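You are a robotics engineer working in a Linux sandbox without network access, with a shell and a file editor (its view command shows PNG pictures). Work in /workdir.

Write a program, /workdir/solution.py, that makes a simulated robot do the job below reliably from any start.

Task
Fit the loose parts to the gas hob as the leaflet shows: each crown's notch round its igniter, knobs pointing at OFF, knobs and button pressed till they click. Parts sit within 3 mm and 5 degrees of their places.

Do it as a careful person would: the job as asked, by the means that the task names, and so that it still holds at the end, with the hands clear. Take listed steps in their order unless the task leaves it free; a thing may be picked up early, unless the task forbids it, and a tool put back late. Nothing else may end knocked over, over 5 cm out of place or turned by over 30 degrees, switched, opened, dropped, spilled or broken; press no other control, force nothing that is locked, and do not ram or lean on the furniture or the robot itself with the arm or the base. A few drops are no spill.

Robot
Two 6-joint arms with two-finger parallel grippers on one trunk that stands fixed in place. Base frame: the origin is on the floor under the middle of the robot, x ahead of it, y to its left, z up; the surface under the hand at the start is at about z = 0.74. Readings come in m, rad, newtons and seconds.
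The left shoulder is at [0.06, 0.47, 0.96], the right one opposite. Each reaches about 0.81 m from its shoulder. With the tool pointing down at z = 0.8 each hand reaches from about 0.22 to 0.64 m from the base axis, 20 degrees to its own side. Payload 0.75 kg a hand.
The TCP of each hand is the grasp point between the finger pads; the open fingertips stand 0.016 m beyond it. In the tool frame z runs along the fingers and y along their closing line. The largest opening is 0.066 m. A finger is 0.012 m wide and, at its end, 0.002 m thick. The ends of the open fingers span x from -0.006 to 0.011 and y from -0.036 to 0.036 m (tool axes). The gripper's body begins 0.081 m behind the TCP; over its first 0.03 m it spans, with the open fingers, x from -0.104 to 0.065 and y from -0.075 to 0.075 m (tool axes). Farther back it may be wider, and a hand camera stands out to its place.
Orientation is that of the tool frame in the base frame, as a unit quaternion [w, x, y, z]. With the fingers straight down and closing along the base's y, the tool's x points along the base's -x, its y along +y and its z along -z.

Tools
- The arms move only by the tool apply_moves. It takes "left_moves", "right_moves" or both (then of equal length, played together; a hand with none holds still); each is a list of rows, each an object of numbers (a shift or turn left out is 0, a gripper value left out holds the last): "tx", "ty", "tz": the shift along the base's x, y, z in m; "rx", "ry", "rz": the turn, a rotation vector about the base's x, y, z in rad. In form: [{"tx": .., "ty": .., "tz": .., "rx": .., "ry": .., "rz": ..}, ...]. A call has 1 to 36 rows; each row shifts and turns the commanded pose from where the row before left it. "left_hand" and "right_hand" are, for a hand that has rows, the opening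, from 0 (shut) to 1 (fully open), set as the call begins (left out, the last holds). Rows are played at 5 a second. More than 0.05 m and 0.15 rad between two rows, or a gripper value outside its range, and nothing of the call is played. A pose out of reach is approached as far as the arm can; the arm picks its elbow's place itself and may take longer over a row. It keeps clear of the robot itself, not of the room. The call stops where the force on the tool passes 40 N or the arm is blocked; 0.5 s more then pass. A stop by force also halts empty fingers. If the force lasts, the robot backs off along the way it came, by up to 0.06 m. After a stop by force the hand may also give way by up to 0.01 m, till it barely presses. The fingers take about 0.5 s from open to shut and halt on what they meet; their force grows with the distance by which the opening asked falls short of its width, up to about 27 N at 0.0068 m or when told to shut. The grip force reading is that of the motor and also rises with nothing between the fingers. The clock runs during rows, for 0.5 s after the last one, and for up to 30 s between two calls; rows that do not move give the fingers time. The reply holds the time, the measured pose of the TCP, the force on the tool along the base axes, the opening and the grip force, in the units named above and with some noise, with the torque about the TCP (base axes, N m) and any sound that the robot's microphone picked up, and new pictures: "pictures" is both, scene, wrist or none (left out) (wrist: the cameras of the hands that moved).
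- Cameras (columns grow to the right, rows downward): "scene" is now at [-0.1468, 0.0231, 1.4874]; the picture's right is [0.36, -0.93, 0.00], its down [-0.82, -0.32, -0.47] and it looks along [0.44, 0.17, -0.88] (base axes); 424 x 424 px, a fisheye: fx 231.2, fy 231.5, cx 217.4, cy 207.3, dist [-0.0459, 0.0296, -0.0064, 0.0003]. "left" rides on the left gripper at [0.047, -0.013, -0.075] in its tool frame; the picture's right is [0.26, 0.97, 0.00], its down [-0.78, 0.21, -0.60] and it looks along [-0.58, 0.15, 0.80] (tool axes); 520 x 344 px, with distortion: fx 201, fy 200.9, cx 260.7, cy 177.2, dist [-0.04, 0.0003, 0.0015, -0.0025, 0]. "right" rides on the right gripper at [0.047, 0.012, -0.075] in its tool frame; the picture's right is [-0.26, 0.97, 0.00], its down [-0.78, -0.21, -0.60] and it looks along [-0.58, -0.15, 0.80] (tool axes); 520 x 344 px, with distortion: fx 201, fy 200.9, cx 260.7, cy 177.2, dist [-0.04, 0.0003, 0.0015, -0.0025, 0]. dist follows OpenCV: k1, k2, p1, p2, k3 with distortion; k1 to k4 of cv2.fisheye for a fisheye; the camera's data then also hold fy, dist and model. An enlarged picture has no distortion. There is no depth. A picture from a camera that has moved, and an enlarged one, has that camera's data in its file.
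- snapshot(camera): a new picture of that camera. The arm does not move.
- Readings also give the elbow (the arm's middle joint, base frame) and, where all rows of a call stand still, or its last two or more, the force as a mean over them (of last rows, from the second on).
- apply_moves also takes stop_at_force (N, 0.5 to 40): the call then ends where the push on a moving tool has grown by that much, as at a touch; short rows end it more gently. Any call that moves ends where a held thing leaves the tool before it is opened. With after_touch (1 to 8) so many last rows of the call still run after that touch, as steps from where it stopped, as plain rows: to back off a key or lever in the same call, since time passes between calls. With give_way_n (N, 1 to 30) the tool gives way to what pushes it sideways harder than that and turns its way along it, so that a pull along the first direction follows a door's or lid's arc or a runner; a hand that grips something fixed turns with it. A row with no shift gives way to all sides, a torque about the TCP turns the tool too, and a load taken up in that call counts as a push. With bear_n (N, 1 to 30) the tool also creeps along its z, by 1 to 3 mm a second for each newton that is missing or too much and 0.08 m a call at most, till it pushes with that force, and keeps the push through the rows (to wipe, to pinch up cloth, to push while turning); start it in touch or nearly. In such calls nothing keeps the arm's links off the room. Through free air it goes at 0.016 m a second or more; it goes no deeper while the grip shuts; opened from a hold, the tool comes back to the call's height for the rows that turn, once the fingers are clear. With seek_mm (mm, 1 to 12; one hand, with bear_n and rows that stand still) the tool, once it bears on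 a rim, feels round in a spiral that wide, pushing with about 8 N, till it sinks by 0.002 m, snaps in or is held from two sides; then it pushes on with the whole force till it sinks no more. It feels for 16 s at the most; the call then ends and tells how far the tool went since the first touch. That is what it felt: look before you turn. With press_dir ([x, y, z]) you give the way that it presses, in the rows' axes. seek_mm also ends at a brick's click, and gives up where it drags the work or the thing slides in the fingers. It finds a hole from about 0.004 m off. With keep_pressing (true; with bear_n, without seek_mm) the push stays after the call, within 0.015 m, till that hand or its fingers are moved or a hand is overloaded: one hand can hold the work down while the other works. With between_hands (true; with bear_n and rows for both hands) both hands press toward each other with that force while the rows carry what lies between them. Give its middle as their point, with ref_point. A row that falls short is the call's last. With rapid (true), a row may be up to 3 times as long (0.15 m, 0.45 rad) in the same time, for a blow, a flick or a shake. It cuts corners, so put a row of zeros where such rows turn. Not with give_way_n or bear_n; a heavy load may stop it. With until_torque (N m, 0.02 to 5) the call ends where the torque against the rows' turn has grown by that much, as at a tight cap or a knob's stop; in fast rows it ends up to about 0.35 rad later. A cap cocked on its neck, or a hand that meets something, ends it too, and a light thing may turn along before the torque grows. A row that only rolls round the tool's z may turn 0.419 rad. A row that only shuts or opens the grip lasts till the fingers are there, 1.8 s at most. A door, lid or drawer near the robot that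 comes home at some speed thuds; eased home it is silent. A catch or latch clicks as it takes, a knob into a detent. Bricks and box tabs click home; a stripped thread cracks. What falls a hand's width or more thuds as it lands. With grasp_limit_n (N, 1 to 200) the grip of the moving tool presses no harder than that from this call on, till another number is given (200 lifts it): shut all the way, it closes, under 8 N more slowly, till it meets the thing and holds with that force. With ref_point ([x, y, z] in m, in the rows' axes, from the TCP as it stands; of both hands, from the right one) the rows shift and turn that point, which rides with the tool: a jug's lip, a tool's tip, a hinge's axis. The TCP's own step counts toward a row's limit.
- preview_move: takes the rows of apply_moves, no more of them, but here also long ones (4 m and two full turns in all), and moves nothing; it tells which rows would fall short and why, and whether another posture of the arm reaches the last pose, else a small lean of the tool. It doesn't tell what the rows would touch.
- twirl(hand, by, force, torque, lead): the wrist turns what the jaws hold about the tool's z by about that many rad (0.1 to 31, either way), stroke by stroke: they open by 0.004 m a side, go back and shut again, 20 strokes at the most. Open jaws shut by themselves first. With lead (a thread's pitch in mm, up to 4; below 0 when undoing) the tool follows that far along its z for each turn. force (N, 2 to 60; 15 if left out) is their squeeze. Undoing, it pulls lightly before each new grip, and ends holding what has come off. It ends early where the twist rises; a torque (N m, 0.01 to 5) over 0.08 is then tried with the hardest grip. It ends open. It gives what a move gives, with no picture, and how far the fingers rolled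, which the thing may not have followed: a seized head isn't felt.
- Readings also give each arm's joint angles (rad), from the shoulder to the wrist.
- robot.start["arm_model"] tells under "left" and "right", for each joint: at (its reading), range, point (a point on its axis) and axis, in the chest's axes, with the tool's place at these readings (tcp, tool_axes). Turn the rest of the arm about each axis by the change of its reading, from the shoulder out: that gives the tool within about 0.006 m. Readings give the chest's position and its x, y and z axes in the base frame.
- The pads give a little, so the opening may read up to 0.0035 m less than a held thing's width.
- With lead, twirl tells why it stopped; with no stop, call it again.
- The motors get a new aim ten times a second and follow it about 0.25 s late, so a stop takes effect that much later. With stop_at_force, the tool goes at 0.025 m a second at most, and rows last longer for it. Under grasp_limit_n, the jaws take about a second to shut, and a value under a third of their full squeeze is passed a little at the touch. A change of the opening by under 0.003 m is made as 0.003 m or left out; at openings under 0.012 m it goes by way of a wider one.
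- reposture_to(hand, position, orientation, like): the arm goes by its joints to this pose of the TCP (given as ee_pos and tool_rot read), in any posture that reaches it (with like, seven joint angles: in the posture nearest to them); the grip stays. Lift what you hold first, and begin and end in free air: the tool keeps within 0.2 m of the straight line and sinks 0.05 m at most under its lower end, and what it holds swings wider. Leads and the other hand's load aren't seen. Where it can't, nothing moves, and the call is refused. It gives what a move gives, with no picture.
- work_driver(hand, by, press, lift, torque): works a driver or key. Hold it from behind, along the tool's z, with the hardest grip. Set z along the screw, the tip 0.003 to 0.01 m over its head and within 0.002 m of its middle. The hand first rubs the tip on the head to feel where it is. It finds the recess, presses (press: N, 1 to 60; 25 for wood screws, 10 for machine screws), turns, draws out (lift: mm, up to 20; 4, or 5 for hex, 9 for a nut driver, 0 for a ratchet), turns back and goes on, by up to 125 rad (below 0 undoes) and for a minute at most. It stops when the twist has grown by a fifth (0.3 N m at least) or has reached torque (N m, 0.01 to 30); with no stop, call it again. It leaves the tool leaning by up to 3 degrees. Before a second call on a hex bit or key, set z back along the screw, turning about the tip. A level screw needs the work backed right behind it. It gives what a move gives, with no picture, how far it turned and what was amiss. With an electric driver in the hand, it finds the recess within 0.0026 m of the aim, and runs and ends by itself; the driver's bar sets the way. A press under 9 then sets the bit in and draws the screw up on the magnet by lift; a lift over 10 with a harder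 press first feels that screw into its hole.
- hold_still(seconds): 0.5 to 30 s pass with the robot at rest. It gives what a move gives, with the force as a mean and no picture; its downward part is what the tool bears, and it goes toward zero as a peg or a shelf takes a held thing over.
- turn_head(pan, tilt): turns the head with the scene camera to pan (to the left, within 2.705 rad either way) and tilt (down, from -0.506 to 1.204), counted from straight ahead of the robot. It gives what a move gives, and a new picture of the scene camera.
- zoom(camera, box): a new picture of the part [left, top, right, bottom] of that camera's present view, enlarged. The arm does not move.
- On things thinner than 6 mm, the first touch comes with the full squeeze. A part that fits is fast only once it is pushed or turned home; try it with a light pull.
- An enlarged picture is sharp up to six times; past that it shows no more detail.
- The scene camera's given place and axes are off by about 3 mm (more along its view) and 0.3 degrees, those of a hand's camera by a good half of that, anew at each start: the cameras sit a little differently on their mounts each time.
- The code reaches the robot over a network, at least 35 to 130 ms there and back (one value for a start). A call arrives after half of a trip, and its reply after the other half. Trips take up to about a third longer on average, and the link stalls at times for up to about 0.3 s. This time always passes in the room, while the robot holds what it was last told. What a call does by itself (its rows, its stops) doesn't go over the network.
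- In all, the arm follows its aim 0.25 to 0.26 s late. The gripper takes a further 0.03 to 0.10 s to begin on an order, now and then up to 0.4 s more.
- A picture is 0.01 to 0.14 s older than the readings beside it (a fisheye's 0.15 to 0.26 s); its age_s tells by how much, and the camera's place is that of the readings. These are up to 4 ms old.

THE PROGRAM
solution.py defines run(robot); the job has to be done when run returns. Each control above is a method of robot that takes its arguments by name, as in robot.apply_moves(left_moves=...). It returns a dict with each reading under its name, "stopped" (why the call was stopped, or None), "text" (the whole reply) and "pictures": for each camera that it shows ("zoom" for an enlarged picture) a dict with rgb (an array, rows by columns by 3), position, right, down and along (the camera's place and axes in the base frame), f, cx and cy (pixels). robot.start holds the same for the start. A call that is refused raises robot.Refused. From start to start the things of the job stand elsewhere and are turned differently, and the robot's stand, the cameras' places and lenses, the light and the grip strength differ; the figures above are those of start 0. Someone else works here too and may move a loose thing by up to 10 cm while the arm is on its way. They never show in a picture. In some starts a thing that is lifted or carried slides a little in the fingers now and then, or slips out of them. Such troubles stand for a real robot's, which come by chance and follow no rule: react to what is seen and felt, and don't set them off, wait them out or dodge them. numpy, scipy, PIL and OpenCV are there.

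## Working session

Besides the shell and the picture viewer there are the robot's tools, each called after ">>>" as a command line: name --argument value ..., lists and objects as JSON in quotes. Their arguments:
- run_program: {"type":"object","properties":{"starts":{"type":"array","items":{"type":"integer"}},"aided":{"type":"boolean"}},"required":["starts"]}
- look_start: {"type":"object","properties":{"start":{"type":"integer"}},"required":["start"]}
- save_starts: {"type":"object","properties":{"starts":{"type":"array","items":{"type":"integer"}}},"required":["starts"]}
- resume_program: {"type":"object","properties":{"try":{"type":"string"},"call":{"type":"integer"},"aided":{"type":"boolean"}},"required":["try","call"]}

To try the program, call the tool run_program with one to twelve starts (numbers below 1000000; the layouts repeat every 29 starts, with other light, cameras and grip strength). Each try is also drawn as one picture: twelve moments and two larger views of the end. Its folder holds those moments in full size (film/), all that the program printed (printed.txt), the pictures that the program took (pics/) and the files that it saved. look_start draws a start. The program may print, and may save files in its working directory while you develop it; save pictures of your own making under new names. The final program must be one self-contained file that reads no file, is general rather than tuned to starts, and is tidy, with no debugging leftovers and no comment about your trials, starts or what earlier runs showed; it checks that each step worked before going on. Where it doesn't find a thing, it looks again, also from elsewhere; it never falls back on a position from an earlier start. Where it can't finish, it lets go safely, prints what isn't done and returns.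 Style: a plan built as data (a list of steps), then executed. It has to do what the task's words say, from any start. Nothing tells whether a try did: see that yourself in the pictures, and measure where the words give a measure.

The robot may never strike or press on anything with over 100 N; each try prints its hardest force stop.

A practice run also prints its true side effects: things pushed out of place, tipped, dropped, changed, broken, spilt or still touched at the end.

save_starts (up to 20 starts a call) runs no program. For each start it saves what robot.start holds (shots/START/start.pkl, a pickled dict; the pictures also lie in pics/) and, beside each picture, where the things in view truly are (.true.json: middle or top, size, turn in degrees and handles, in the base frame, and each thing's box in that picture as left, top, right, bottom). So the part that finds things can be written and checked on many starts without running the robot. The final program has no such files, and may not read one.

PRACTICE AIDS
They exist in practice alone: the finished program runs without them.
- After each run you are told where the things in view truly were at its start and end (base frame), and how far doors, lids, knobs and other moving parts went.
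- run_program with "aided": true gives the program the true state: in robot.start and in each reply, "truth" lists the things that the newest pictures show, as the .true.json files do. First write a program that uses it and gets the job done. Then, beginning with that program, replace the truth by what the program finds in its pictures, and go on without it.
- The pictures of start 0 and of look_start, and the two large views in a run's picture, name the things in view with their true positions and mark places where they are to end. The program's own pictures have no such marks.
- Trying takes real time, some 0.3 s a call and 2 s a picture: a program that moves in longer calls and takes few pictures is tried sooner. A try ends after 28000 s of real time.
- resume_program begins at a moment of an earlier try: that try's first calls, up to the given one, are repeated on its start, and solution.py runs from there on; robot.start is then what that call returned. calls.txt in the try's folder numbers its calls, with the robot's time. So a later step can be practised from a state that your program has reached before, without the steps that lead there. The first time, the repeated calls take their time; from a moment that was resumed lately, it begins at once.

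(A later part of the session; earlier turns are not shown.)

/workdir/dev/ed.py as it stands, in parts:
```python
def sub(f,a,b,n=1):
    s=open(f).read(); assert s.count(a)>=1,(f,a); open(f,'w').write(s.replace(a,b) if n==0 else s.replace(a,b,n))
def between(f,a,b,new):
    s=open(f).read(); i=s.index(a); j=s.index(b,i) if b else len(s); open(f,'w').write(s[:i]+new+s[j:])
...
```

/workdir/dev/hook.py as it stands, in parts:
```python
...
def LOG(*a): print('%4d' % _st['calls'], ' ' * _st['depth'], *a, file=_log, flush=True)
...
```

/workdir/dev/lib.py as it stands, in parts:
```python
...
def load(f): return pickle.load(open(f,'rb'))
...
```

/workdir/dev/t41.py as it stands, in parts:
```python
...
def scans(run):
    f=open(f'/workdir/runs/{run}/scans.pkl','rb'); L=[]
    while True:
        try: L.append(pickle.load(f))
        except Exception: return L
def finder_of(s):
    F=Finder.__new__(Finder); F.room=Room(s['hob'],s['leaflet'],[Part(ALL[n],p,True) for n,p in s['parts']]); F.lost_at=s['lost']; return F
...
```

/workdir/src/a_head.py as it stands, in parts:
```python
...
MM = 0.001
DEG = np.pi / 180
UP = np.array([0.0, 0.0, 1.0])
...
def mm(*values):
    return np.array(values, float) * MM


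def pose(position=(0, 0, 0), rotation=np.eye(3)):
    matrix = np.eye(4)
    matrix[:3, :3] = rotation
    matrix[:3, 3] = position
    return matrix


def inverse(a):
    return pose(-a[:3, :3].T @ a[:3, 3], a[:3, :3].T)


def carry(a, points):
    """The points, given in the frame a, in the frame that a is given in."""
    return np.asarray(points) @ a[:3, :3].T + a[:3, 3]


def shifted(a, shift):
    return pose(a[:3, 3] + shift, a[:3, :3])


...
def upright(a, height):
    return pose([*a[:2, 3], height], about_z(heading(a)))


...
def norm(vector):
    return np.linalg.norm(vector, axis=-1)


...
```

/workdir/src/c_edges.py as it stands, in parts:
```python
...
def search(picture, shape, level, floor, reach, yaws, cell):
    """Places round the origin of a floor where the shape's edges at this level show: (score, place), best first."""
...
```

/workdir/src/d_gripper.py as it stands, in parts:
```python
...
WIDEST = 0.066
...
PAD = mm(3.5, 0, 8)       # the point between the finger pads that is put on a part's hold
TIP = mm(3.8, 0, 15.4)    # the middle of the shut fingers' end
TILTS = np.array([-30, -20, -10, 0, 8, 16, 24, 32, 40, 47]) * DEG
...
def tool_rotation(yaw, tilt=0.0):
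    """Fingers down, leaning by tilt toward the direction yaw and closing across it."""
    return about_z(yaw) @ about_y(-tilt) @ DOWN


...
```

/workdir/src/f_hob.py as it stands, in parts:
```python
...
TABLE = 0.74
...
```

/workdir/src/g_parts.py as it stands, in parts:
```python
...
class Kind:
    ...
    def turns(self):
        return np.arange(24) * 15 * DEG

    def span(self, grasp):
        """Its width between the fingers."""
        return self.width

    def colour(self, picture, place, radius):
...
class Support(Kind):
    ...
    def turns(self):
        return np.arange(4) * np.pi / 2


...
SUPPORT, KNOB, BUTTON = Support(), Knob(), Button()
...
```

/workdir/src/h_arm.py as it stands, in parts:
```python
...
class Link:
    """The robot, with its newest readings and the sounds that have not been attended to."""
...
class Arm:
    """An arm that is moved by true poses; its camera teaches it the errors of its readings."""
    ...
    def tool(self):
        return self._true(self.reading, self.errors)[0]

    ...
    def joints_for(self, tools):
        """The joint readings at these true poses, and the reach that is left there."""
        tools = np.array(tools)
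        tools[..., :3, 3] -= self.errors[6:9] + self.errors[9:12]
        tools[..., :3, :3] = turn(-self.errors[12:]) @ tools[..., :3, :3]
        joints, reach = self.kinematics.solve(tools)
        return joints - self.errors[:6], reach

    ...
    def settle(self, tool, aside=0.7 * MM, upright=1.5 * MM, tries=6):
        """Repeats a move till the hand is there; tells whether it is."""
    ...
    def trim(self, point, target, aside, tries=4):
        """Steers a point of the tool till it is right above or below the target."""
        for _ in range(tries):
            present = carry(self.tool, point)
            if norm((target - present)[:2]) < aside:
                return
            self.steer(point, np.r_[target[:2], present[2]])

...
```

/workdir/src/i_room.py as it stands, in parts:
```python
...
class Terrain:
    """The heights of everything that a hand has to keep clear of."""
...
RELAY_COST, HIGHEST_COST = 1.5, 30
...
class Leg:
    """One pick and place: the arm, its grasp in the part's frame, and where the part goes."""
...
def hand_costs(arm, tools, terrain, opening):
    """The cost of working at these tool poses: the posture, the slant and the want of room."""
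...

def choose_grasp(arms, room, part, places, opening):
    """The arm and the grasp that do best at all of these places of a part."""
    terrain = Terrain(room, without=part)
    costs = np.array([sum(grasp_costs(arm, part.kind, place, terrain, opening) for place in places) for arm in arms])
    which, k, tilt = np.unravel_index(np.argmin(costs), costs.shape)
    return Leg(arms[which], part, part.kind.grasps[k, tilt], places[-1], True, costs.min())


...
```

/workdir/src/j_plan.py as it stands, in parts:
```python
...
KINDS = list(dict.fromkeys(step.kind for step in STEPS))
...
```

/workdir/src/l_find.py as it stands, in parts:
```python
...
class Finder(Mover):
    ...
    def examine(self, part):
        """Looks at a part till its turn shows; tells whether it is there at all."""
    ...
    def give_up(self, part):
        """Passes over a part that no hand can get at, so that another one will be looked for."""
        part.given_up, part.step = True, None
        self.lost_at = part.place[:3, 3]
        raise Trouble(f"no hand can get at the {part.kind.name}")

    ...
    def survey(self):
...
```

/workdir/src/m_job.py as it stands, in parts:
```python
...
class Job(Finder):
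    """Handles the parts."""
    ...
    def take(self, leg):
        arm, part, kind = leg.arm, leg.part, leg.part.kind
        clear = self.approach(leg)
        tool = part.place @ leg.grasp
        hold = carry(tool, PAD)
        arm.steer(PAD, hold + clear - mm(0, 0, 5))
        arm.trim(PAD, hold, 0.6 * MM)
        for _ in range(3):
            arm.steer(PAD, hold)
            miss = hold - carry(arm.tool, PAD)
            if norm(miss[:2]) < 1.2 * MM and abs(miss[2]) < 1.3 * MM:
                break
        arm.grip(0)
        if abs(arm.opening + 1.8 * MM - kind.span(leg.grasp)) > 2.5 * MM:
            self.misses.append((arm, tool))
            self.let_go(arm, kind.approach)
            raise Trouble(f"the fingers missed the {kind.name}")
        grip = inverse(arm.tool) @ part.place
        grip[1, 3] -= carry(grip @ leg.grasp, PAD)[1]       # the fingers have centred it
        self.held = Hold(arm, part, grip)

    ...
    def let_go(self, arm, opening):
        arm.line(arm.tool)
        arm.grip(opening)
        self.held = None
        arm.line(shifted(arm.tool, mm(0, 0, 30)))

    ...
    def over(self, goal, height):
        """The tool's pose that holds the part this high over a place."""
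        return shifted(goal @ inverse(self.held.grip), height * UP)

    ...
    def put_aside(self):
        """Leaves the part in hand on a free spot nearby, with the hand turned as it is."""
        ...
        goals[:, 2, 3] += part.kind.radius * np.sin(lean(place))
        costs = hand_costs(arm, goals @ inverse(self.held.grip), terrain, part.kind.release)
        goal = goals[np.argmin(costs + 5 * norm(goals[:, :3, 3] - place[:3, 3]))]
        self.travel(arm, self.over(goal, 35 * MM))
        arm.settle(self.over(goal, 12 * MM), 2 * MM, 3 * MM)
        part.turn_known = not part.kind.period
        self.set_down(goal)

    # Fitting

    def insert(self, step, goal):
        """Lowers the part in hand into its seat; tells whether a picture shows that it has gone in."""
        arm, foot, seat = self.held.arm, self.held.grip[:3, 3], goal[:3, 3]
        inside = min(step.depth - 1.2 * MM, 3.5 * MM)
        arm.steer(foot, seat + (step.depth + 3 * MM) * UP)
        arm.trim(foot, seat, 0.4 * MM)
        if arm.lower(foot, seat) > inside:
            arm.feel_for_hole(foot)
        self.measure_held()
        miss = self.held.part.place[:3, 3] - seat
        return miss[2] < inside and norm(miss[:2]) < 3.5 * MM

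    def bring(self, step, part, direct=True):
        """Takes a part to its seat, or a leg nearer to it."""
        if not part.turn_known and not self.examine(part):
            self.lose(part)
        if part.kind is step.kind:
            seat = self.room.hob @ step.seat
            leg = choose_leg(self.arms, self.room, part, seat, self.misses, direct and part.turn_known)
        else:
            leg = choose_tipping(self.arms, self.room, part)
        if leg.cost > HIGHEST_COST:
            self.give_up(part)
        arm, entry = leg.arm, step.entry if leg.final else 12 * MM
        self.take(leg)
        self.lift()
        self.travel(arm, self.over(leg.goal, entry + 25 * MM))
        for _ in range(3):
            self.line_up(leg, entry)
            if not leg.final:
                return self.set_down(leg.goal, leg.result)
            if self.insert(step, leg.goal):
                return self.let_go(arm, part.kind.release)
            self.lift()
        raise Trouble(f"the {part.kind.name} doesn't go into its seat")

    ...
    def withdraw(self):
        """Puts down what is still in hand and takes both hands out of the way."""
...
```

```bash
cd /workdir; cat > dev/t43.py <<'EOF'
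import re,glob,sys,numpy as np
rows=[]
for f in sorted(glob.glob('runs/02[4-9]_start*/log.txt')):
    L=open(f).read().split('\n')
    prev=''
    for i,l in enumerate(L):
        m=re.search(r'steer \[(\S+) (\S+) (\S+)\] dz (\S+) F \[(.*)\]',l)
        if m:
            e=np.array([float(m.group(k)) for k in (1,2,3)]); dz=float(m.group(4)); F=np.array([float(x) for x in m.group(5).split()])
            first='steer' not in prev
            rows.append((f.split('/')[1],int(l.split()[0]),first,e,dz,F))
        prev=l
first=[r for r in rows if r[2]]
ez=np.array([r[3][2] for r in first]); print(len(first),np.percentile(ez,[0,0.5,1,2,5,25,50,75,95,99,100]))
for r in first:
    if r[3][2]<-5.5: print(r)
print('high force')
for r in rows:
    if np.linalg.norm(r[5])>22: print(r)
EOF
python dev/t43.py
```

```text
1180 [-11.1     -5.8945  -3.521   -2.3     -1.6     -0.3      0.4      1.6
   3.905    5.7     17.1   ]
('024_start2', 84, True, array([-2.8,  2.8, -9.9]), -7.9, array([-0., -1.,  5.]))
('025_start0', 660, True, array([-2.8, -2.4, -6.7]), -8.0, array([1., 1., 5.]))
('025_start2', 456, True, array([-1.9, -1.8, -5.6]), -8.0, array([2., 2., 3.]))
('025_start6', 76, True, array([-1.4,  1.9, -7.7]), -5.5, array([ 3., -2.,  4.]))
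('028_start3', 345, True, array([-0.3,  1. , -5.8]), -11.1, array([ 4., -2.,  4.]))
('029_start62', 484, True, array([-0.7,  2.2, -7.8]), -17.7, array([ 0., -2.,  2.]))
('029_start70', 370, True, array([-0.7,  1.3, -8.6]), -5.9, array([ 2., -0.,  3.]))
('029_start72', 459, True, array([ -3.2,   5.2, -11.1]), -6.2, array([-1.,  3.,  5.]))
high force
('024_start1', 144, False, array([1.3, 0.6, 3.3]), -3.4, array([-7., -5., 23.]))
('024_start1', 380, False, array([-0.1,  0.5,  4.8]), -12.3, array([-0.,  0., 23.]))
('024_start1', 381, False, array([0.1, 0.6, 4.8]), -4.8, array([-3.,  2., 41.]))
('025_start2', 310, False, array([-2.1, -1.2, -1.3]), -9.3, array([-18., -12.,  18.]))
('025_start2', 426, False, array([-1.3, -1.3,  0.3]), -19.9, array([-21., -12.,   9.]))
('025_start2', 438, True, array([2.1, 1.2, 0.3]), -3.5, array([ 0.,  0., 31.]))
('025_start2', 439, False, array([1.5, 0.2, 3.3]), -3.5, array([-3., -6., 34.]))
('025_start2', 1129, False, array([ 1. , -1.8,  1.2]), 1.4, array([ 14., -16.,  -6.]))
('025_start4', 456, False, array([1.8, 0.3, 4.7]), -4.8, array([-10., -10.,  21.]))
('025_start6', 630, False, array([ 1.2,  2.4, 16.6]), -18.3, array([-8.,  2., 34.]))
('025_start6', 632, False, array([ 2.3,  3.4, 15.8]), -17.1, array([-8.,  0., 30.]))
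('025_start7', 475, False, array([-1.4,  3.7, -1.7]), -14.0, array([-6., 12., 21.]))
('025_start7', 1422, True, array([-0.3,  0.5,  2.6]), -3.5, array([-9., 11., 24.]))
('025_start7', 1423, False, array([-0. ,  0.2,  2.9]), -2.9, array([-13.,  14.,  26.]))
('026_start1', 594, False, array([ 0.7, -0.2,  1.7]), -1.8, array([-14.,  -9.,  21.]))
('026_start1', 707, False, array([0.5, 0.2, 4.4]), -4.6, array([-4.,  4., 36.]))
('026_start1', 747, False, array([0.6, 0.2, 4.9]), -11.8, array([-2.,  2., 23.]))
('026_start1', 748, False, array([ 0.9, -0. ,  4.8]), -4.9, array([-4.,  4., 38.]))
('026_start1', 804, False, array([ 0.6, -0.5,  4.9]), -12.6, array([ 1., -1., 23.]))
('026_start1', 805, False, array([ 0.8, -0.4,  4.9]), -4.9, array([-2.,  2., 39.]))
('026_start1', 859, False, array([ 1.2, -0.4,  4.1]), -4.4, array([-5.,  6., 35.]))
('026_start1', 896, False, array([ 0.6, -0.1,  3.8]), -4.0, array([-3.,  3., 31.]))
('026_start1', 954, False, array([0.7, 0.2, 4.4]), -4.5, array([-5.,  3., 36.]))
('026_start2', 693, False, array([0.3, 0.2, 4.8]), -10.3, array([-1.,  1., 24.]))
('026_start2', 695, False, array([0.4, 0.1, 4.9]), -5.0, array([-4., -0., 30.]))
('026_start2', 736, False, array([ 0.2, -0.2,  4.3]), -11.8, array([-2.,  1., 23.]))
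('026_start2', 737, False, array([ 0.4, -0.2,  4.2]), -4.3, array([-7.,  2., 36.]))
('026_start2', 774, False, array([1.1, 0.3, 4.3]), -12.5, array([-3.,  1., 22.]))
('026_start2', 813, False, array([ 0.1, -0.2,  4.7]), -12.6, array([-1., -1., 26.]))
('026_start2', 815, False, array([ 0.3, -0.4,  4.8]), -4.9, array([-4.,  1., 31.]))
('026_start2', 857, False, array([0.3, 0.4, 4.2]), -12.3, array([-4.,  1., 25.]))
('026_start2', 858, False, array([0.6, 0.4, 4. ]), -4.2, array([-13.,   1.,  34.]))
('028_start1', 326, False, array([1.4, 1.5, 3.6]), -3.5, array([-11.,  -2.,  19.]))
('028_start3', 277, False, array([ 1.2, -0.9,  1.1]), 1.5, array([ 16., -14.,  -6.]))
('029_start65', 268, False, array([ 0.6, -0.9, -1. ]), 2.3, array([ 10., -19.,  -6.]))
('029_start69', 169, False, array([ 1.7, -1. ,  1.3]), 2.8, array([ 22., -14.,  -5.]))
('029_start70', 125, False, array([ 0.1,  0.2, -1.5]), 0.0, array([-18.,  14.,   2.]))
('029_start70', 334, False, array([0.3, 0.4, 0.5]), -0.7, array([-16., -13.,   8.]))
('029_start71', 900, False, array([-2.3,  1.8,  3.1]), -3.2, array([-6.,  6., 21.]))
('029_start72', 461, False, array([-1.5,  3.9,  0.1]), 0.0, array([-7., 13., 28.]))
('029_start72', 462, False, array([-0.6,  2.6,  0.2]), 0.0, array([-11.,  18.,  33.]))
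```

```bash
cd /workdir; sed -n 140,401p src/g_parts.py
```

```text
            port.line(mm(body, -0.6, z), mm(body, 0.6, z), side * UP, DARK, 0.2, wall)
        for angle in np.arange(24) * self.pitch:
            self.trim.include(port, pose(rotation=about_z(angle)))
        self.blocks = [drum(body + 7.5, 7, 9), drum(body, 7, 23), drum(body - 9, 0, 7)]
        self.posts = [mm(0, 0, body + 7.5, 10), mm(0, 0, body, 23)]
        for radius, z, facing in [(body - 9, 0, (0, 0)), (body - 12.3, 0, (0, 0)), (body - 9, 7, NEAR),
                                  (body + 7.5, 7, (0, 0)), (body + 7.5, 9, NEAR)]:
            self.underside.circle(mm(0, 0, z), radius * MM, facing=facing, step=2 * MM)
        self.toppled = [Upturned(self, body - 9, 23, 2 * (body - 9), 26)]

    def looks_right(self, picture, fit, marked):
        return fit.matched > 0.55


class Cap(Disc):
    sunk = 4 * MM
    tipping, headroom = 110 * DEG, 38 * MM

    def __init__(self, size, radius):
        super().__init__(f"{size} cap", radius, 12, 10, 2 * radius, 10.5)
        self.outline.circle(mm(0, 0, 12), self.radius - 3 * MM, ANY, 0.6, step=2 * MM)
        self.outline.circle(mm(0, 0, 10), self.radius, facing=(1, 1.2), step=2 * MM)
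        self.outline.circle(mm(0, 0, 6), self.radius, ANY, 0.5, NEAR, step=2 * MM)
        self.blocks = [drum(radius, 6, 12), drum(radius - 15, 0, 6)]
        for size, z, facing in [(radius - 15, 0, (0, 0)), (radius - 15, 6, NEAR), (radius, 6, (0, 0)), (radius, 10, NEAR)]:
            self.underside.circle(mm(0, 0, z), size * MM, facing=facing, step=2 * MM)
        self.toppled = [Upturned(self, radius - 15, 6, 2 * radius, 10)]

    def looks_right(self, picture, fit, marked):
        brighter, warmer, _ = self.stands_out(picture, fit.place)
        return fit.matched > 0.5 and (brighter < -0.3 or (brighter < 0 and warmer < -0.1))


class Support(Kind):
    period = np.pi / 2
    least_mark = 0.25

    def __init__(self):
        super().__init__("pan support", 74.5, 46, 13, 6, 43.5)
        for radius, shade, top, bottom in ((71.5, DARK, FAR, NEAR), (65.7, LIGHT, NEAR, FAR)):
            self.outline.circle(mm(0, 0, 16.1), radius * MM, shade, facing=top)
            self.outline.circle(mm(0, 0, 9.4), radius * MM, shade, facing=bottom)
        bar = Shape()
        for start, end, outward in [((24, 2.7), (68, 2.7), (0, 1, 0)), ((24, -2.7), (68, -2.7), (0, -1, 0)),
                                    ((22, -1.5), (22, 1.5), (-1, 0, 0))]:
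            bar.line(mm(*start, 45.5), mm(*end, 45.5), outward, DARK, facing=-np.array(outward), step=2 * MM)
            bar.line(mm(*start, 37.3), mm(*end, 37.3), outward, DARK, facing=outward, step=2 * MM)
        self.blocks, self.posts = [], []
        for angle in self.turns():
            place = pose(rotation=about_z(angle))
            self.mark.include(bar, place)
            self.blocks += [carry(place, box((22, 74), (-3, 3), (37, 46))), carry(place, box((63, 74), (-4, 4), (0, 46)))]
            self.posts += [np.r_[about_z(angle)[:2, 0] * r, mm(4, 46)] for r in mm(*range(25, 75, 5))]
        for angle in np.arange(16) * np.pi / 8:
            self.blocks.append(box((64.5, 71.5), (-14, 14), (9, 16)) @ about_z(angle).T)
        self.posts += [np.r_[about_z(angle)[:2, 0] * 68.5 * MM, mm(4, 16)] for angle in np.arange(72) * 5 * DEG]

    def holds(self):
        return [([along, 0, self.hold], tool_rotation(yaw, tilt))
                for along in mm(30, 54) for yaw in (0, np.pi) for tilt in TILTS]

    def turns(self):
        return np.arange(4) * np.pi / 2


class PushFit(Kind):
    """A small part with a bore in its foot. Its profile gives radius and height of foot, seam, shoulder and top."""

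    clicks, may_lean = True, False

    def __init__(self, name, profile):
        (radius, _), *_, (_, level), (_, height) = profile
        super().__init__(name, radius, height, level, 2 * radius, 12)
        self.profile = profile
        self.blocks = [np.vstack([drum(radius, z, z) for radius, z in profile])]
        foot, seam, shoulder, _ = profile
        for (radius, z), facing in [(foot, NEAR), (foot, (0, -1)), (seam, NEAR), (shoulder, NEAR), (shoulder, (0, 1))]:
            self.underside.circle(mm(0, 0, z), radius * MM, ANY, 0.5, facing, step=MM)
        self.underside.circle(mm(0, 0, 1.5), 3 * MM, DARK, facing=(0, -1))
        on_side = OnSide(self)
        self.toppled = [OnHead(self, on_side), on_side]

    def is_there(self, picture, fit):
        return fit.matched > TRACKED and not self.shows_bore(picture, fit.place)


class Knob(PushFit):
    period = 2 * np.pi
    clear_mark = 0.7

    def __init__(self):
        super().__init__("knob", [(18, 0), (18, 12.6), (16.5, 22.9), (15, 24)])
        for (radius, z), weight, facing in zip(self.profile, (0.7, 0.4, 1, 0.7), (NEAR, (1, 0.15), (1, 1), (0, 0))):
            self.outline.circle(mm(0, 0, z), radius * MM, ANY, weight, facing, step=1.5 * MM)
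        for side in (1, -1):
            self.mark.line(mm(4.5, side * 1.63, 24.5), mm(13.5, side * 1.63, 24.5), [0, side, 0], LIGHT, step=0.7 * MM)
        self.mark.line(mm(2.9, -1, 24.5), mm(2.9, 1, 24.5), [-1, 0, 0], LIGHT)

    @staticmethod
    def has_colour(difference):
        return difference[0] < -0.15 or difference[1] < -0.15


class Button(PushFit):
    def __init__(self):
        super().__init__("spark button", [(9, 0), (9, 8.9), (9, 14.9), (8, 16)])
        for radius, z, weight, facing in [(9, 0, 1, NEAR), (9, 14.9, 1, (1, 1)), (8, 16, 0.7, (0, 0))]:
            self.outline.circle(mm(0, 0, z), radius * MM, ANY, weight, facing, step=MM)

    @staticmethod
    def has_colour(difference):
        return difference[2] > 0.12

    def is_there(self, picture, fit):
        return super().is_there(picture, fit) and self.stands_out(picture, fit.place)[2] > 0.035

    def looks_right(self, picture, fit, marked):
        return fit.matched > 0.3 and self.has_colour(self.stands_out(picture, fit.place))


class Toppled(Kind):
    """A part that has fallen over about y. Tipped back as far as a hand can, it drops into its next stance."""

    def __init__(self, proper, next_stance, fall, radius, height, level, width, hold):
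        super().__init__(f"toppled {proper.name}", radius, height, level, width, hold)
        self.proper, self.next_stance, self.may_lean = proper, next_stance, proper.may_lean
        lie = self.resting(fall)
        self.tipped = self.resting(fall - proper.tipping, proper.headroom) @ inverse(lie)
        self.blocks = [carry(lie, block) for block in proper.blocks]
        self.outline.include(proper.underside, lie)

    def resting(self, fall, headroom=0.0):
        """The place of the proper part with its middle over the origin, fallen by this much and touching the floor."""
        place = pose(rotation=about_y(fall)) @ pose(-self.proper.height / 2 * UP)
        return shifted(place, max(-carry(place, np.vstack(self.proper.blocks))[:, 2].min(), headroom) * UP)

    def looks_right(self, picture, fit, marked):
        return self.is_there(picture, fit)


class Upturned(Toppled):
    """A disc on its top. It can't stand on its side, so it is taken at a steeper slant and tipped past that."""

    def __init__(self, proper, spigot, level, width, hold):
        super().__init__(proper, proper, np.pi, proper.radius / MM, proper.height / MM, level, width, hold)
        self.release = WIDEST
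        self.spigot = Shape()
        self.spigot.circle(self.height * UP, spigot * MM, step=1.5 * MM)

    def holds(self):
        return [(self.hold * UP, tool_rotation(0, tilt * DEG)) for tilt in (-46, -43, -40, -20, 0, 24, 47)]

    def shows_spigot(self, picture, place):
        place = fit_shape([picture], self.outline, place, spread(2 * MM, 2 * DEG)).place
        return refine([picture], self.spigot, place, place, spread(0.7 * MM, DEG), (6, 4, 3, 2)).matched > TRACKED

    def is_there(self, picture, fit):
        return fit.matched > TRACKED and self.shows_spigot(picture, fit.place)

    def looks_right(self, picture, fit, marked):
        return fit.matched > 0.55


class OnHead(Toppled):
    def __init__(self, proper, next_stance):
        radius, height = proper.radius / MM, proper.height / MM
        super().__init__(proper, next_stance, np.pi, radius, height, height, 2 * radius, height - 5)

    def is_there(self, picture, fit):
        return (fit.matched > TRACKED and self.shows_bore(picture, fit.place)
                and self.proper.has_colour(self.stands_out(picture, fit.place)))


class OnSide(Toppled):
    period = 2 * np.pi
    headings = np.arange(18) * 10 * DEG

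    def __init__(self, proper):
        radius, half = proper.radius / MM, proper.height / MM / 2
        super().__init__(proper, proper, np.pi / 2, np.hypot(radius, half), 2 * radius, radius, 2 * radius, radius + 2)
        self.plan = Shape()
        for side in (1, -1):
            corners = [mm(z - half, side * across, radius) for across, z in proper.profile[:-1]]
            for start, end in zip(corners, corners[1:]):
                self.plan.line(start, end, [0, side, 0], step=MM)
        self.outline.include(self.plan, np.eye(4))
        for side in (1, -1):
            self.plan.line(mm(side * half, 2 - radius, radius), mm(side * half, radius - 2, radius), [side, 0, 0], step=MM)

    def holds(self):
        """Across it, for tipping it up; or by its ends, for getting it away from something."""
        across = [([11 * MM - self.proper.height / 2, 0, self.hold], yaw) for yaw in (0, np.pi)]
        ends = [([0, -side * 0.6 * self.level, self.hold], side * np.pi / 2) for side in (1, -1)]
        return [(hold, tool_rotation(yaw, tilt)) for hold, yaw in across + ends for tilt in TILTS]

    def span(self, grasp):
        return self.proper.height if abs(grasp[0, 1]) > 0.5 else self.width

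    def turns(self):
        return np.zeros(1)

    def fit(self, picture, expected, covariance, keep=0, turn_known=False):
        fits = [fit_shape([picture], self.outline, turned(expected, angle), covariance, keep)
                for angle in np.arange(1 if turn_known else 4) * np.pi / 2]
        return max(fits, key=lambda fit: fit.matched), True

    def is_there(self, picture, fit):
        middle = fit.place @ pose(-self.level * UP)
        difference = self.colour(picture, middle, 0.4 * self.level) - self.colour(picture, middle, 1.2 * self.radius)
        return fit.matched > 0.5 and self.proper.has_colour(difference)


CROWNS = {"small": Crown("small", 22), "medium": Crown("medium", 29)}
CAPS = {"small": Cap("small", 24), "medium": Cap("medium", 31)}
SUPPORT, KNOB, BUTTON = Support(), Knob(), Button()
CAP_RISE = 15 * MM        # from a crown's foot to that of its cap


@dataclass(eq=False)
class Part:
    kind: Kind
    place: np.ndarray
    turn_known: bool
    step: object = None       # the step that it is meant for
    given_up: bool = False    # no hand can get at it

    @property
    def top(self):
        return carry(self.place, self.kind.height * UP)

    @property
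    def surroundings(self):
        return carry(self.place, drum(self.kind.radius / MM + 12, 0, self.kind.height / MM))


def fit_under_cap(picture, kind, seat, cap_kind, cap):
    """The fit of a crown of which only the flange shows; its seat and its cap are given in the camera's frame."""
    picture.cover(cap_kind.blocks, cap)
    expected = pose(cap[:3, 3] - CAP_RISE * seat[:3, 2], seat[:3, :3])
    axes = both_axes(seat[:3, :3])
    covariance = axes @ spread(1.1 * MM, 0.5 * DEG, 8 * DEG, 1.5 * MM) @ axes.T
    place = fit_shape([picture], kind.outline, expected, covariance, 8).place
    place = turned(place, -heading(inverse(expected) @ place))
    fits = [refine([picture], kind.shape, turned(place, angle), expected, covariance, (4, 3, 2, 1.5))
            for angle in np.arange(-7.5, 8, 1.5) * DEG]
    return max(fits, key=lambda fit: fit.count)


def spot(picture, kind, floors, reach, doubt, keep=0):
    """What looks like a part of this kind round the origin of one of the floors: (how well it matches, the part)."""
    cell, sightings = max(1.2 * MM, kind.radius / 35), []
    found = [item for floor in floors for item in search(picture, kind.plan, kind.level, floor, reach, kind.headings, cell)]
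    for score, place in sorted(found, key=lambda item: -item[0])[:7 + len(floors)]:
        expected, covariance = picture.expect(place, doubt)
        whole = len(kind.outline.seen_from(inverse(expected)[:3, 3]))
        if score > 0.3 and len(visible_edges(picture, kind.outline, expected)) > 0.6 * whole:
            fit, marked = kind.fit(picture, expected, covariance, keep)
            if kind.looks_right(picture, fit, marked):
                sightings.append((fit.matched, Part(kind, picture.camera @ fit.place, not kind.period)))
    return sightings
```

```bash
cd /workdir; cat dev/t42.py dev/lib.py dev/ed.py; grep -nE "HOB|part |TROUBLE" runs/029_start58/log.txt | cut -c1-220 | head -30
```

```text
import sys; sys.argv=['x']
exec(open('/workdir/dev/t41.py').read())
class R_: pass
def arms_of(run):
    n=int(run.split('start')[-1]); r=R_(); r.start=load(f'/workdir/shots/{n}/start.pkl'); l=Link(r); return [Arm(l,h) for h in ('left','right')]
for run,cases in (('028_start4',[(CROWNS['small'],0,(-141,-635)),(CAPS['medium'],0,(-68,-458)),(KNOB,1,(-60,-241)),(KNOB,0,(-60,-262)),(BUTTON,1,(-60,-238)),(KNOB,1,(-190,-60))]),('028_start3',[(CROWNS['medium'],0,(-59,-102)),(CAPS['small'],0,(-108,-211)),(CAPS['medium'],0,(20,-330)),(KNOB,1,(-60,-241)),(KNOB,1,(-190,-60))])):
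    arms=arms_of(run); s=[s for s in scans(run) if s['lost'] is not None][1]; F=finder_of(s); room=F.room; H=inverse(room.hob)
    for kind,k,xy in cases:
        p=carry(room.hob,mm(*xy,0)); p[2]=TABLE if max(np.abs(mm(*xy))-HOB_HALF)>-0.01 else room.floor(p)
        part=Part(kind.toppled[k],pose(p,about_z(np.pi/2 if xy[0]<-180 else 0)),True)
        for it in range(4):
            t=time.time(); leg=choose_tipping(arms,room,part); tool=part.place@leg.grasp
            print(run,kind.name,type(part.kind).__name__,md(carry(H,part.place[:3,3])),'->',leg.arm.name,type(leg.result.kind).__name__,md(carry(H,leg.result.place[:3,3])),'cost %.1f tilt %.0f span %.0f'%(leg.cost,np.arccos(-tool[2,2])/DEG,part.kind.span(leg.grasp)*1e3),'%.1fs'%(time.time()-t))
            part=leg.result
            if part.kind is kind or leg.cost>30: break
import pickle,glob,sys,time,os
for f in sorted(glob.glob('/workdir/src/[a-z]_*.py')): exec(compile(open(f).read(),f,'exec'))
np.set_printoptions(precision=4,suppress=True,linewidth=170)
def load(f): return pickle.load(open(f,'rb'))
def quat(q): return Rotation.from_quat([q[1],q[2],q[3],q[0]]).as_matrix()
def readpose(r,h): return pose(r[h+'_ee_pos'],quat(r[h+'_tool_rot']))
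def draw(pic,items,scale=2,text=None):
    im=cv2.resize(np.ascontiguousarray(pic.rgb[:,:,::-1]),None,fx=scale,fy=scale,interpolation=cv2.INTER_CUBIC)
    im=(255*(im/255.)**0.7).astype(np.uint8)
    m=cv2.resize(pic.hidden.astype(np.uint8),None,fx=scale,fy=scale,interpolation=cv2.INTER_NEAREST)
    cv2.drawContours(im,cv2.findContours(m,cv2.RETR_LIST,cv2.CHAIN_APPROX_NONE)[0],-1,(255,0,255),1)
    for shape,place,col in items:
        rows=visible_edges(pic,shape,place)
        for u in pic.pixels(carry(place,rows[:,:3])):
            cv2.circle(im,tuple(np.rint(((u+.5)*scale-.5)*16).astype(int)),12,col,-1,cv2.LINE_AA,4)
    if text: cv2.putText(im,text,(3,14),0,.5,(0,255,255),1)
    return im
def grid(L,cols,f='/workdir/view/a.png'):
    h=max(i.shape[0] for i in L); w=max(i.shape[1] for i in L)
    L=[np.pad(i,((0,h-i.shape[0]),(0,w-i.shape[1]),(0,0))) for i in L]
    while len(L)%cols: L.append(L[0]*0)
    cv2.imwrite(f,np.vstack([np.hstack(L[i:i+cols]) for i in range(0,len(L),cols)]))
_mounts={}
def mount_of(run,h):
    if (run,h) not in _mounts:
        s=int(run.rstrip('/').split('start')[-1]); d=load(f'/workdir/shots/{s}/start.pkl'); P=Picture(d['pictures'][h]); e=inverse(P.camera)@readpose(d,h)
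        _mounts[run,h]=inverse(fit_shape([P],finger_shape(.066),e,spread(1.5*MM,.15*DEG)).place)
    return _mounts[run,h]
def handpic(run,n,h):
    p=load(f'/workdir/runs/{run}/{n}.pkl'); P=Picture(p); P.read=p['read']; P.tool=readpose(P.read,h); P.mount=mount_of(run,h)
    P.cover(finger_blocks(P.read[h+'_grip_width']),inverse(P.mount)); return P
def plot(series,w=330,h=230,title='',lines=True):
    im=np.full((h,w,3),255,np.uint8); A=np.vstack([np.c_[x,y] for x,y in series]); lo,hi=A.min(0),A.max(0); hi=np.maximum(hi,lo+1e-9)
    f=lambda p:(int(30+(p[0]-lo[0])/(hi[0]-lo[0])*(w-40)),int(h-18-(p[1]-lo[1])/(hi[1]-lo[1])*(h-36)))
    cv2.line(im,f((lo[0],0)),f((hi[0],0)),(200,200,200)); cv2.line(im,f((0,lo[1])),f((0,hi[1])),(200,200,200))
    for (x,y),c in zip(series,[(200,0,0),(0,0,220),(0,150,0),(150,0,150),(0,150,150),(0,0,0)]*5):
        P=[f(p) for p in zip(x,y)]
        for p in P: cv2.circle(im,p,2,c,-1)
        if lines:
            for a,b in zip(P,P[1:]): cv2.line(im,a,b,c)
    cv2.putText(im,'%s x[%.3g,%.3g] y[%.3g,%.3g]'%(title,lo[0],hi[0],lo[1],hi[1]),(2,12),0,.4,(0,0,0)); return im
def kept(f):
    D,k=load(f); L=[]
    for d in D:
        p=Picture.__new__(Picture); p.__dict__.update(d); L.append(p)
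    return L,k
def mmdeg(g): return (g*[1e3,1e3,1e3,57.3,57.3,57.3]).round(1)
def sub(f,a,b,n=1):
    s=open(f).read(); assert s.count(a)>=1,(f,a); open(f,'w').write(s.replace(a,b) if n==0 else s.replace(a,b,n))
def between(f,a,b,new):
    s=open(f).read(); i=s.index(a); j=s.index(b,i) if b else len(s); open(f,'w').write(s[:i]+new+s[j:])
A,B,C,D,E,F,G,H,I,J,K,L,M=['/workdir/src/'+n+'.py' for n in 'a_head b_picture c_edges d_gripper e_arm f_hob g_parts h_arm i_room j_plan k_move l_find m_job'.split()]
70:  32  HOB [0.443  0.2945 0.7855] -0.12 [0.44  0.3   0.773] leaflet [246.8 32.8 -45.5 0.0 0.0 -6.4] [(array([ 0.031, -0.001, -0.002, -0.093, -0.033, -0.037, -0.003, -0.009, -0.002]), np.float64(0.99)), (array([-0.029, 
71:  32  part knob [-166.4 -434.2 -45.8 -0.1 -0.2 66.2] False
72:  32  part pan support [9.2 532.5 -39.4 0.1 -0.0 20.5] False
73:  32  part knob [-109.7 -503.9 -45.7 0.2 -0.1 -94.6] False
74:  32  part small cap [-82.3 -425.5 -46.5 0.1 0.2 -0.0] True
75:  32  part knob [83.1 -633.7 -45.5 0.0 0.1 -120.0] False
76:  32  part spark button [34.3 -454.2 -45.9 0.0 0.1 0.0] True
77:  32  part medium crown [-145.7 -308.6 -43.7 -0.4 0.1 169.3] False
78:  32  part medium cap [-60.6 -624.0 -46.7 0.2 0.2 0.0] True
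79:  32  part medium crown [123.5 -344.7 -44.4 0.3 0.0 -173.2] False
80:  32  part small crown [13.8 -308.3 -44.2 -0.2 0.0 128.4] False
81:  32  part medium cap [152.5 -440.3 -45.9 0.3 0.1 -0.0] True
82:  32  part pan support [66.2 339.0 -39.7 0.1 -0.1 36.6] False
83:  32  part pan support [-100.9 331.5 -42.7 0.2 -0.3 42.1] False
164:  94    TROUBLE the part slipped out of the fingers
166:  95   TROUBLE the small crown isn't where it was
287: 174   TROUBLE the medium crown isn't where it was
297: 179   TROUBLE no hand can get at the medium crown
665: 444   TROUBLE no hand can get at the medium crown
826: 565   TROUBLE no hand can get at the medium crown
1535:1117   TROUBLE no hand can get at the medium crown
```

```bash
cd /workdir; cat > dev/t44.py <<'EOF'
import sys; sys.argv=['x']
exec(open('/workdir/dev/t41.py').read())
class R_: pass
def arms_of(run):
    n=int(run.split('start')[-1]); r=R_(); r.start=load(f'/workdir/shots/{n}/start.pkl'); l=Link(r); return [Arm(l,h) for h in ('left','right')]
run='028_start4'
arms=arms_of(run); s=[s for s in scans(run) if s['lost'] is not None][1]; F=finder_of(s); room=F.room; room.parts=[]; H=inverse(room.hob)
print(room.hob[:3,3], room.leaflet[:3,3])
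arm=arms[1]; K=arm.kinematics; print(K.shoulder,K.upper,K.forearm,K.hand,K.limits)
terrain=Terrain(room)
for kind in KINDS:
    if kind is SUPPORT: continue
    out=[]
    for tilt in (40,44,47,50,53,56,59,62):
        best=None
        for r in np.arange(0.70,0.80,0.002):
            d=np.array([np.cos(0.2),np.sin(0.2),0]); p=K.shoulder+r*d; p[2]=TABLE
            rot=tool_rotation(0.2,tilt*DEG); hold=p+kind.hold*UP-d*(7*MM+0.12*kind.width); tool=pose(hold-rot@PAD,rot)
            c=hand_costs(arm,tool[None],terrain,kind.approach)[0]
            if np.isfinite(c): best=(round(r,3),round(c,1),arm.joints_for(tool)[0][1:3].round(2).tolist(),round(float(arm.joints_for(tool)[1]),3))
        out.append((tilt,best))
    print(kind.name)
    for o in out: print('   ',o)
EOF
python dev/t44.py 2>&1 | sed 's/np.float64//g'
```

```text
[0.4875 0.1493 0.7855] [0.7502 0.111  0.74  ]
[ 0.0599 -0.4701  0.9599] [0.0595 0.3   ] 0.30000041584927795 0.1997165258302651 [[-3.0543  3.0543]
 [-1.8151  1.2217]
 [ 0.0349  3.1067]
 [-3.0543  3.0543]
 [-1.8326  2.1991]
 [-3.0543  3.0543]]
medium crown
    (40, ((0.732), (3.1), [1.2, 0.68], 0.017))
    (44, ((0.738), (2.8), [1.19, 0.73], 0.022))
    (47, ((0.744), (2.9), [1.2, 0.74], 0.023))
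    (50, ((0.748), (3.0), [1.2, 0.77], 0.025))
    (53, None)
    (56, None)
    (59, None)
    (62, None)
small crown
    (40, ((0.73), (3.0), [1.2, 0.68], 0.018))
    (44, ((0.738), (3.0), [1.2, 0.71], 0.02))
    (47, ((0.742), (2.9), [1.19, 0.75], 0.023))
    (50, ((0.746), (2.9), [1.19, 0.78], 0.026))
    (53, None)
    (56, None)
    (59, None)
    (62, None)
medium cap
    (40, ((0.728), (2.8), [1.2, 0.72], 0.021))
    (44, ((0.736), (3.0), [1.2, 0.75], 0.023))
    (47, ((0.74), (3.3), [1.2, 0.78], 0.026))
    (50, None)
    (53, None)
    (56, None)
    (59, None)
    (62, None)
small cap
    (40, ((0.726), (2.8), [1.19, 0.73], 0.021))
    (44, ((0.734), (3.0), [1.2, 0.75], 0.023))
    (47, ((0.738), (3.3), [1.19, 0.79], 0.026))
    (50, None)
    (53, None)
    (56, None)
    (59, None)
    (62, None)
knob
    (40, ((0.726), (2.9), [1.2, 0.71], 0.02))
    (44, ((0.732), (2.8), [1.19, 0.76], 0.024))
    (47, ((0.738), (3.2), [1.2, 0.77], 0.025))
    (50, None)
    (53, None)
    (56, None)
    (59, None)
    (62, None)
spark button
    (40, ((0.724), (2.9), [1.2, 0.71], 0.02))
    (44, ((0.73), (2.8), [1.19, 0.76], 0.024))
    (47, ((0.736), (3.2), [1.2, 0.77], 0.025))
    (50, ((0.74), (3.7), [1.2, 0.8], 0.027))
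    (53, None)
    (56, None)
    (59, None)
    (62, None)
```

```bash
cd /workdir; ls shots | wc -l; ls shots/0 shots/0/pics 2>/dev/null| head -20; python - <<'EOF'
import json,glob,numpy as np
rng=np.random.default_rng(0)
f=glob.glob('shots/0/**/*.true.json',recursive=True); print(f); print(json.dumps(json.load(open(f[0])))[:600])
EOF
```

```text
29
shots/0:
pics
start.pkl

shots/0/pics:
000_left.json
000_left.png
000_left.true.json
000_right.json
000_right.png
000_right.true.json
000_scene.json
000_scene.png
000_scene.true.json
['shots/0/pics/000_scene.true.json', 'shots/0/pics/000_right.true.json', 'shots/0/pics/000_left.true.json']
{"time_s": 0.0, "things": [{"name": "medium burner crown", "centre": [0.565, -0.045, 0.751], "size": [0.073, 0.073, 0.023], "yaw": -83.0, "tilt": 0, "foot_top_z": [0.74, 0.763], "box": [282, 150, 299, 165]}, {"name": "medium burner cap", "centre": [0.379, -0.324, 0.746], "size": [0.062, 0.062, 0.012], "yaw": -61.0, "tilt": 0, "foot_top_z": [0.74, 0.752], "box": [338, 207, 351, 222]}, {"name": "pan support", "centre": [0.342, 0.635, 0.763], "size": [0.143, 0.143, 0.046], "yaw": -93.0, "tilt": 0, "foot_top_z": [0.74, 0.786], "box": [112, 135, 147, 166]}, {"name": "medium burner crown", "centre":
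```

```bash
cd /workdir; python - <<'EOF'
import json,glob,numpy as np
rng=np.random.default_rng(0)
P=[]
for s in range(29):
    seen=[]
    for f in glob.glob(f'shots/{s}/pics/*.true.json'):
        for t in json.load(open(f))['things']:
            if any(k in t['name'] for k in ('crown','cap','knob','support')) and t['centre'][2]<0.78:
                if not any(np.linalg.norm(np.array(t['centre'])-c)<0.005 for c in seen):
                    seen.append(np.array(t['centre'])); P.append((s,t['name'],*t['centre'][:2]))
X=np.array([p[2:] for p in P]); sup=np.array(['support' in p[1] for p in P])
S=np.array([[.06,.47],[.06,-.47]])
d=lambda X: np.linalg.norm(X[...,None,:]-S,axis=-1).min(-1)
print(len(P), np.percentile(d(X[~sup]),[50,75,90,95,99,100]), np.percentile(d(X[sup]),[50,90,100]))
for lo,hi in ((0,0.1),(0.05,0.1),(0.09,0.1)):
    a=rng.uniform(0,2*np.pi,(400,len(X))); r=rng.uniform(lo,hi,(400,len(X))); Y=X+np.stack([r*np.cos(a),r*np.sin(a)],-1)
    D=d(Y)[:,~sup]; print(lo,hi,[(t,round((D>t).mean(),4)) for t in (0.70,0.725,0.733,0.742,0.748,0.76)])
EOF
```

```text
375 [0.51250854 0.59050572 0.66066227 0.6771626  0.69987945 0.71967215] [0.53903503 0.64166293 0.7326882 ]
0 0.1 [(0.7, np.float64(0.0373)), (0.725, np.float64(0.0166)), (0.733, np.float64(0.0122)), (0.742, np.float64(0.0084)), (0.748, np.float64(0.0063)), (0.76, np.float64(0.0036))]
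0.05 0.1 [(0.7, np.float64(0.0523)), (0.725, np.float64(0.0273)), (0.733, np.float64(0.0212)), (0.742, np.float64(0.0151)), (0.748, np.float64(0.0117)), (0.76, np.float64(0.0065))]
0.09 0.1 [(0.7, np.float64(0.0621)), (0.725, np.float64(0.0399)), (0.733, np.float64(0.0333)), (0.742, np.float64(0.0261)), (0.748, np.float64(0.0213)), (0.76, np.float64(0.0135))]
```

```bash
cd /workdir; python - <<'EOF'
exec(open('dev/ed.py').read())
sub(H,'''        """Steers a point of the tool till it is right above or below the target."""''','''        """Steers a point of the tool till it is right above the target, rising again if it has sunk below that."""''')
sub(H,'''np.r_[target[:2], present[2]])''','''np.r_[target[:2], max(present[2], target[2])])''')
sub(M,'''        arm.trim(PAD, hold, 0.6 * MM)''','''        arm.trim(PAD, hold + clear - mm(0, 0, 7), 0.6 * MM)''')
sub(M,'''        arm.trim(foot, seat, 0.4 * MM)''','''        arm.trim(foot, seat + step.depth * UP, 0.4 * MM)''')
sub(I,'''def choose_grasp(''','''def choose_stretch(arms, room, part):
    """A grasp on the near side of a round part that is almost out of reach."""
    terrain, legs = Terrain(room, without=part), []
    for arm, tilt, share in itertools.product(arms, (44, 47, 50), (0, 0.08, 0.16, 0.24)):
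        inward = arm.inward(part.place)
        rotation = tool_rotation(np.arctan2(-inward[1], -inward[0]), tilt * DEG)
        hold = carry(part.place, part.kind.hold * UP) + inward * (PAD_HALF + share * part.kind.width)
        tool = pose(hold - rotation @ PAD, rotation)
        cost = hand_costs(arm, tool[None], terrain, part.kind.approach)[0] + 10 * share
        legs.append(Leg(arm, part, inverse(part.place) @ tool, part.place, False, cost))
    return min(legs, key=lambda leg: leg.cost)


def choose_grasp(''')
sub(D,'''TIP = mm(3.8''','''PAD_HALF = 7 * MM         # how far the pads reach beyond it
TIP = mm(3.8''')
sub(M,'''        if leg.cost > HIGHEST_COST:
            self.give_up(part)
        arm, entry''','''        if leg.cost > HIGHEST_COST:
            return self.draw_near(part)
        arm, entry''')
sub(M,'''    # Fitting

''','''    def draw_near(self, part):
        """Fetches a part that no usual grasp can get at."""
        leg = choose_stretch(self.arms, self.room, part)
        if leg.cost > HIGHEST_COST or not isinstance(part.kind, (Disc, PushFit)):
            self.give_up(part)
        self.take(leg)
        self.put_aside()

    # Fitting

''')
sub(G,'''        """Its width between the fingers."""
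        return self.width
''','''        """Its width between the fingers: less if they reach only its near side."""
        short = max(norm(carry(grasp, PAD)[:2]) - PAD_HALF, 0)
        return np.sqrt(self.width ** 2 - 4 * short ** 2)
''')
sub(G,'''    def turns(self):
        return np.arange(4) * np.pi / 2
''','''    def turns(self):
        return np.arange(4) * np.pi / 2

    def span(self, grasp):
        return self.width
''')
EOF
cat dev/mk.sh dev/x_right.py | head -80
```

```text
#!/bin/sh
# mk.sh            -> final solution.py ; mk.sh dbg [extra.py] -> with debug hooks
cd /workdir; cat src/[a-z]_*.py | python3 -c "import sys; open('solution.py','w').write(sys.stdin.read().rstrip()+'\n')"
if [ "$1" = dbg ]; then cat dev/hook.py $2 >> solution.py; fi
python3 -c "import ast; ast.parse(open('solution.py').read())"


def _run(robot):
    job = Job(robot); job.survey(); room = job.room
    rng = np.random.default_rng(int(room.parts[0].place[0, 3] * 1e5))
    for n, step in enumerate(STEPS[::-1][:3]):
        try:
            part = job.part_for(step)
            kind = part.kind; terrain = Terrain(room, without=part)
            job.examine(part)
            on_hob = rng.random() < 0.5
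            near = carry(room.hob, [rng.uniform(-.1, .05), rng.uniform(-.2, -.03), 0]) if on_hob else np.array([rng.uniform(.33, .5), room.hob[1, 3] - rng.uniform(.33, .5), TABLE])
            big = Kind('x', 45, 20, 0, 0, 0)
            spot_ = free_spots(room, big, terrain, [near])[0]
            best = None; gapz = rng.choice([2, 12]) * MM
            for arm in job.arms:
                pick = grasp_costs(arm, kind, part.place, terrain, kind.approach)[:, 0]
                k = np.argmin(pick)
                tools = np.array([pose(spot_[:3, 3] + (kind.radius + gapz) * UP - tool_rotation(y, 50 * DEG) @ PAD, tool_rotation(y, 50 * DEG)) for y in np.arange(24) * 15 * DEG])
                c = hand_costs(arm, tools, terrain, kind.release) + rng.random(24)
                if best is None or pick[k] + c.min() < best[0]: best = (pick[k] + c.min(), arm, kind.grasps[k, 0], tools[np.argmin(c)])
            cost, arm, grasp, tool = best
            job.take(Leg(arm, part, grasp, spot_, False, cost)); job.lift()
            job.travel(arm, shifted(tool, mm(0, 0, 30))); arm.settle(tool, 2 * MM, 2 * MM)
            job.let_go(arm, kind.approach)
            part.place = spot_; LOG('DROPPED', on_hob, gapz)
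            job.lose(part)
        except Trouble as e:
            pass
        job.do(step)
    job.withdraw()
```

```bash
cd /workdir; python - <<'EOF'
exec(open('dev/ed.py').read())
between(I,'def choose_stretch(','def choose_grasp(','''def choose_drag(arms, room, part):
    """The leg that drags a round part toward an arm, by its near side if it is almost out of reach."""
    terrain, legs = Terrain(room, without=part), []
    for arm, tilt, share in itertools.product(arms, (44, 47, 50), (0, 0.08, 0.16, 0.24)):
        inward = arm.inward(part.place)
        rotation = tool_rotation(np.arctan2(-inward[1], -inward[0]), tilt * DEG)
        hold = carry(part.place, part.kind.hold * UP) + inward * (PAD_HALF + share * part.kind.width)
        grasp = inverse(part.place) @ pose(hold - rotation @ PAD, rotation)
        goal = shifted(part.place, 40 * MM * inward)
        cost = hand_costs(arm, np.array([part.place, goal]) @ grasp, terrain, part.kind.approach).max()
        legs.append(Leg(arm, part, grasp, goal, False, cost + 5 * share))
    return min(legs, key=lambda leg: leg.cost)


''')
between(M,'    def draw_near(','    # Fitting','''    def drag(self, part):
        """Draws a part nearer that no usual grasp can get at."""
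        leg = choose_drag(self.arms, self.room, part)
        if leg.cost > HIGHEST_COST or not isinstance(part.kind, (Disc, PushFit)):
            self.give_up(part)
        self.take(leg)
        leg.arm.settle(self.over(leg.goal, MM), 4 * MM, 3 * MM, tries=2)
        part.place = upright(leg.arm.tool @ self.held.grip, part.place[2, 3])
        self.let_go(leg.arm, part.kind.approach)

''')
sub(M,'self.draw_near(part)','self.drag(part)')
EOF
cat > dev/x_drag.py <<'EOF'


def _run(robot):
    job = Job(robot); job.survey(); room = job.room
    parts = [p for p in room.parts if p.kind is not SUPPORT]
    arm = job.arms[1]
    parts.sort(key=lambda p: -norm((p.place[:3, 3] - arm.kinematics.shoulder)[:2]))
    for part in parts[:7]:
        for share in (0.16, 0.24, 0.3):
            try:
                job.examine(part)
                terrain = Terrain(room, without=part); legs = []
                for a in job.arms:
                    inward = a.inward(part.place)
                    rotation = tool_rotation(np.arctan2(-inward[1], -inward[0]), 47 * DEG)
                    hold = carry(part.place, part.kind.hold * UP) + inward * (PAD_HALF + share * part.kind.width)
                    grasp = inverse(part.place) @ pose(hold - rotation @ PAD, rotation)
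                    goal = shifted(part.place, 25 * MM * inward)
                    legs.append(Leg(a, part, grasp, goal, False, hand_costs(a, np.array([part.place, goal]) @ grasp, terrain, part.kind.approach).max()))
                leg = min(legs, key=lambda leg: leg.cost)
                if leg.cost > 6: LOG('SKIP', part.kind.name, leg.cost); break
                start = part.place.copy()
                LOG('DRAG', part.kind.name, share, 'span %.1f' % (1e3 * part.kind.span(leg.grasp)))
                _span = type(part.kind).span
                part.kind.span = lambda g, a=leg.arm: a.opening + 1.8 * MM
                try: job.take(leg)
                finally: del part.kind.span
                leg.arm.settle(job.over(leg.goal, MM), 4 * MM, 3 * MM, tries=2)
                LOG('DRAG opening %.1f' % (1e3 * leg.arm.opening))
                part.place = upright(leg.arm.tool @ job.held.grip, part.place[2, 3])
                job.let_go(leg.arm, part.kind.approach)
                seen = job.examine(part)
                LOG('DRAG moved', seen, '%.1f' % (1e3 * (part.place[:3, 3] - start[:3, 3]) @ leg.arm.inward(start)))
            except Trouble as e:
                job.held = None; job.let_go(leg.arm, WIDEST)
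                if part not in room.parts: break
    job.withdraw()
EOF
sh dev/mk.sh dbg dev/x_drag.py
```

```text
(no output)
```

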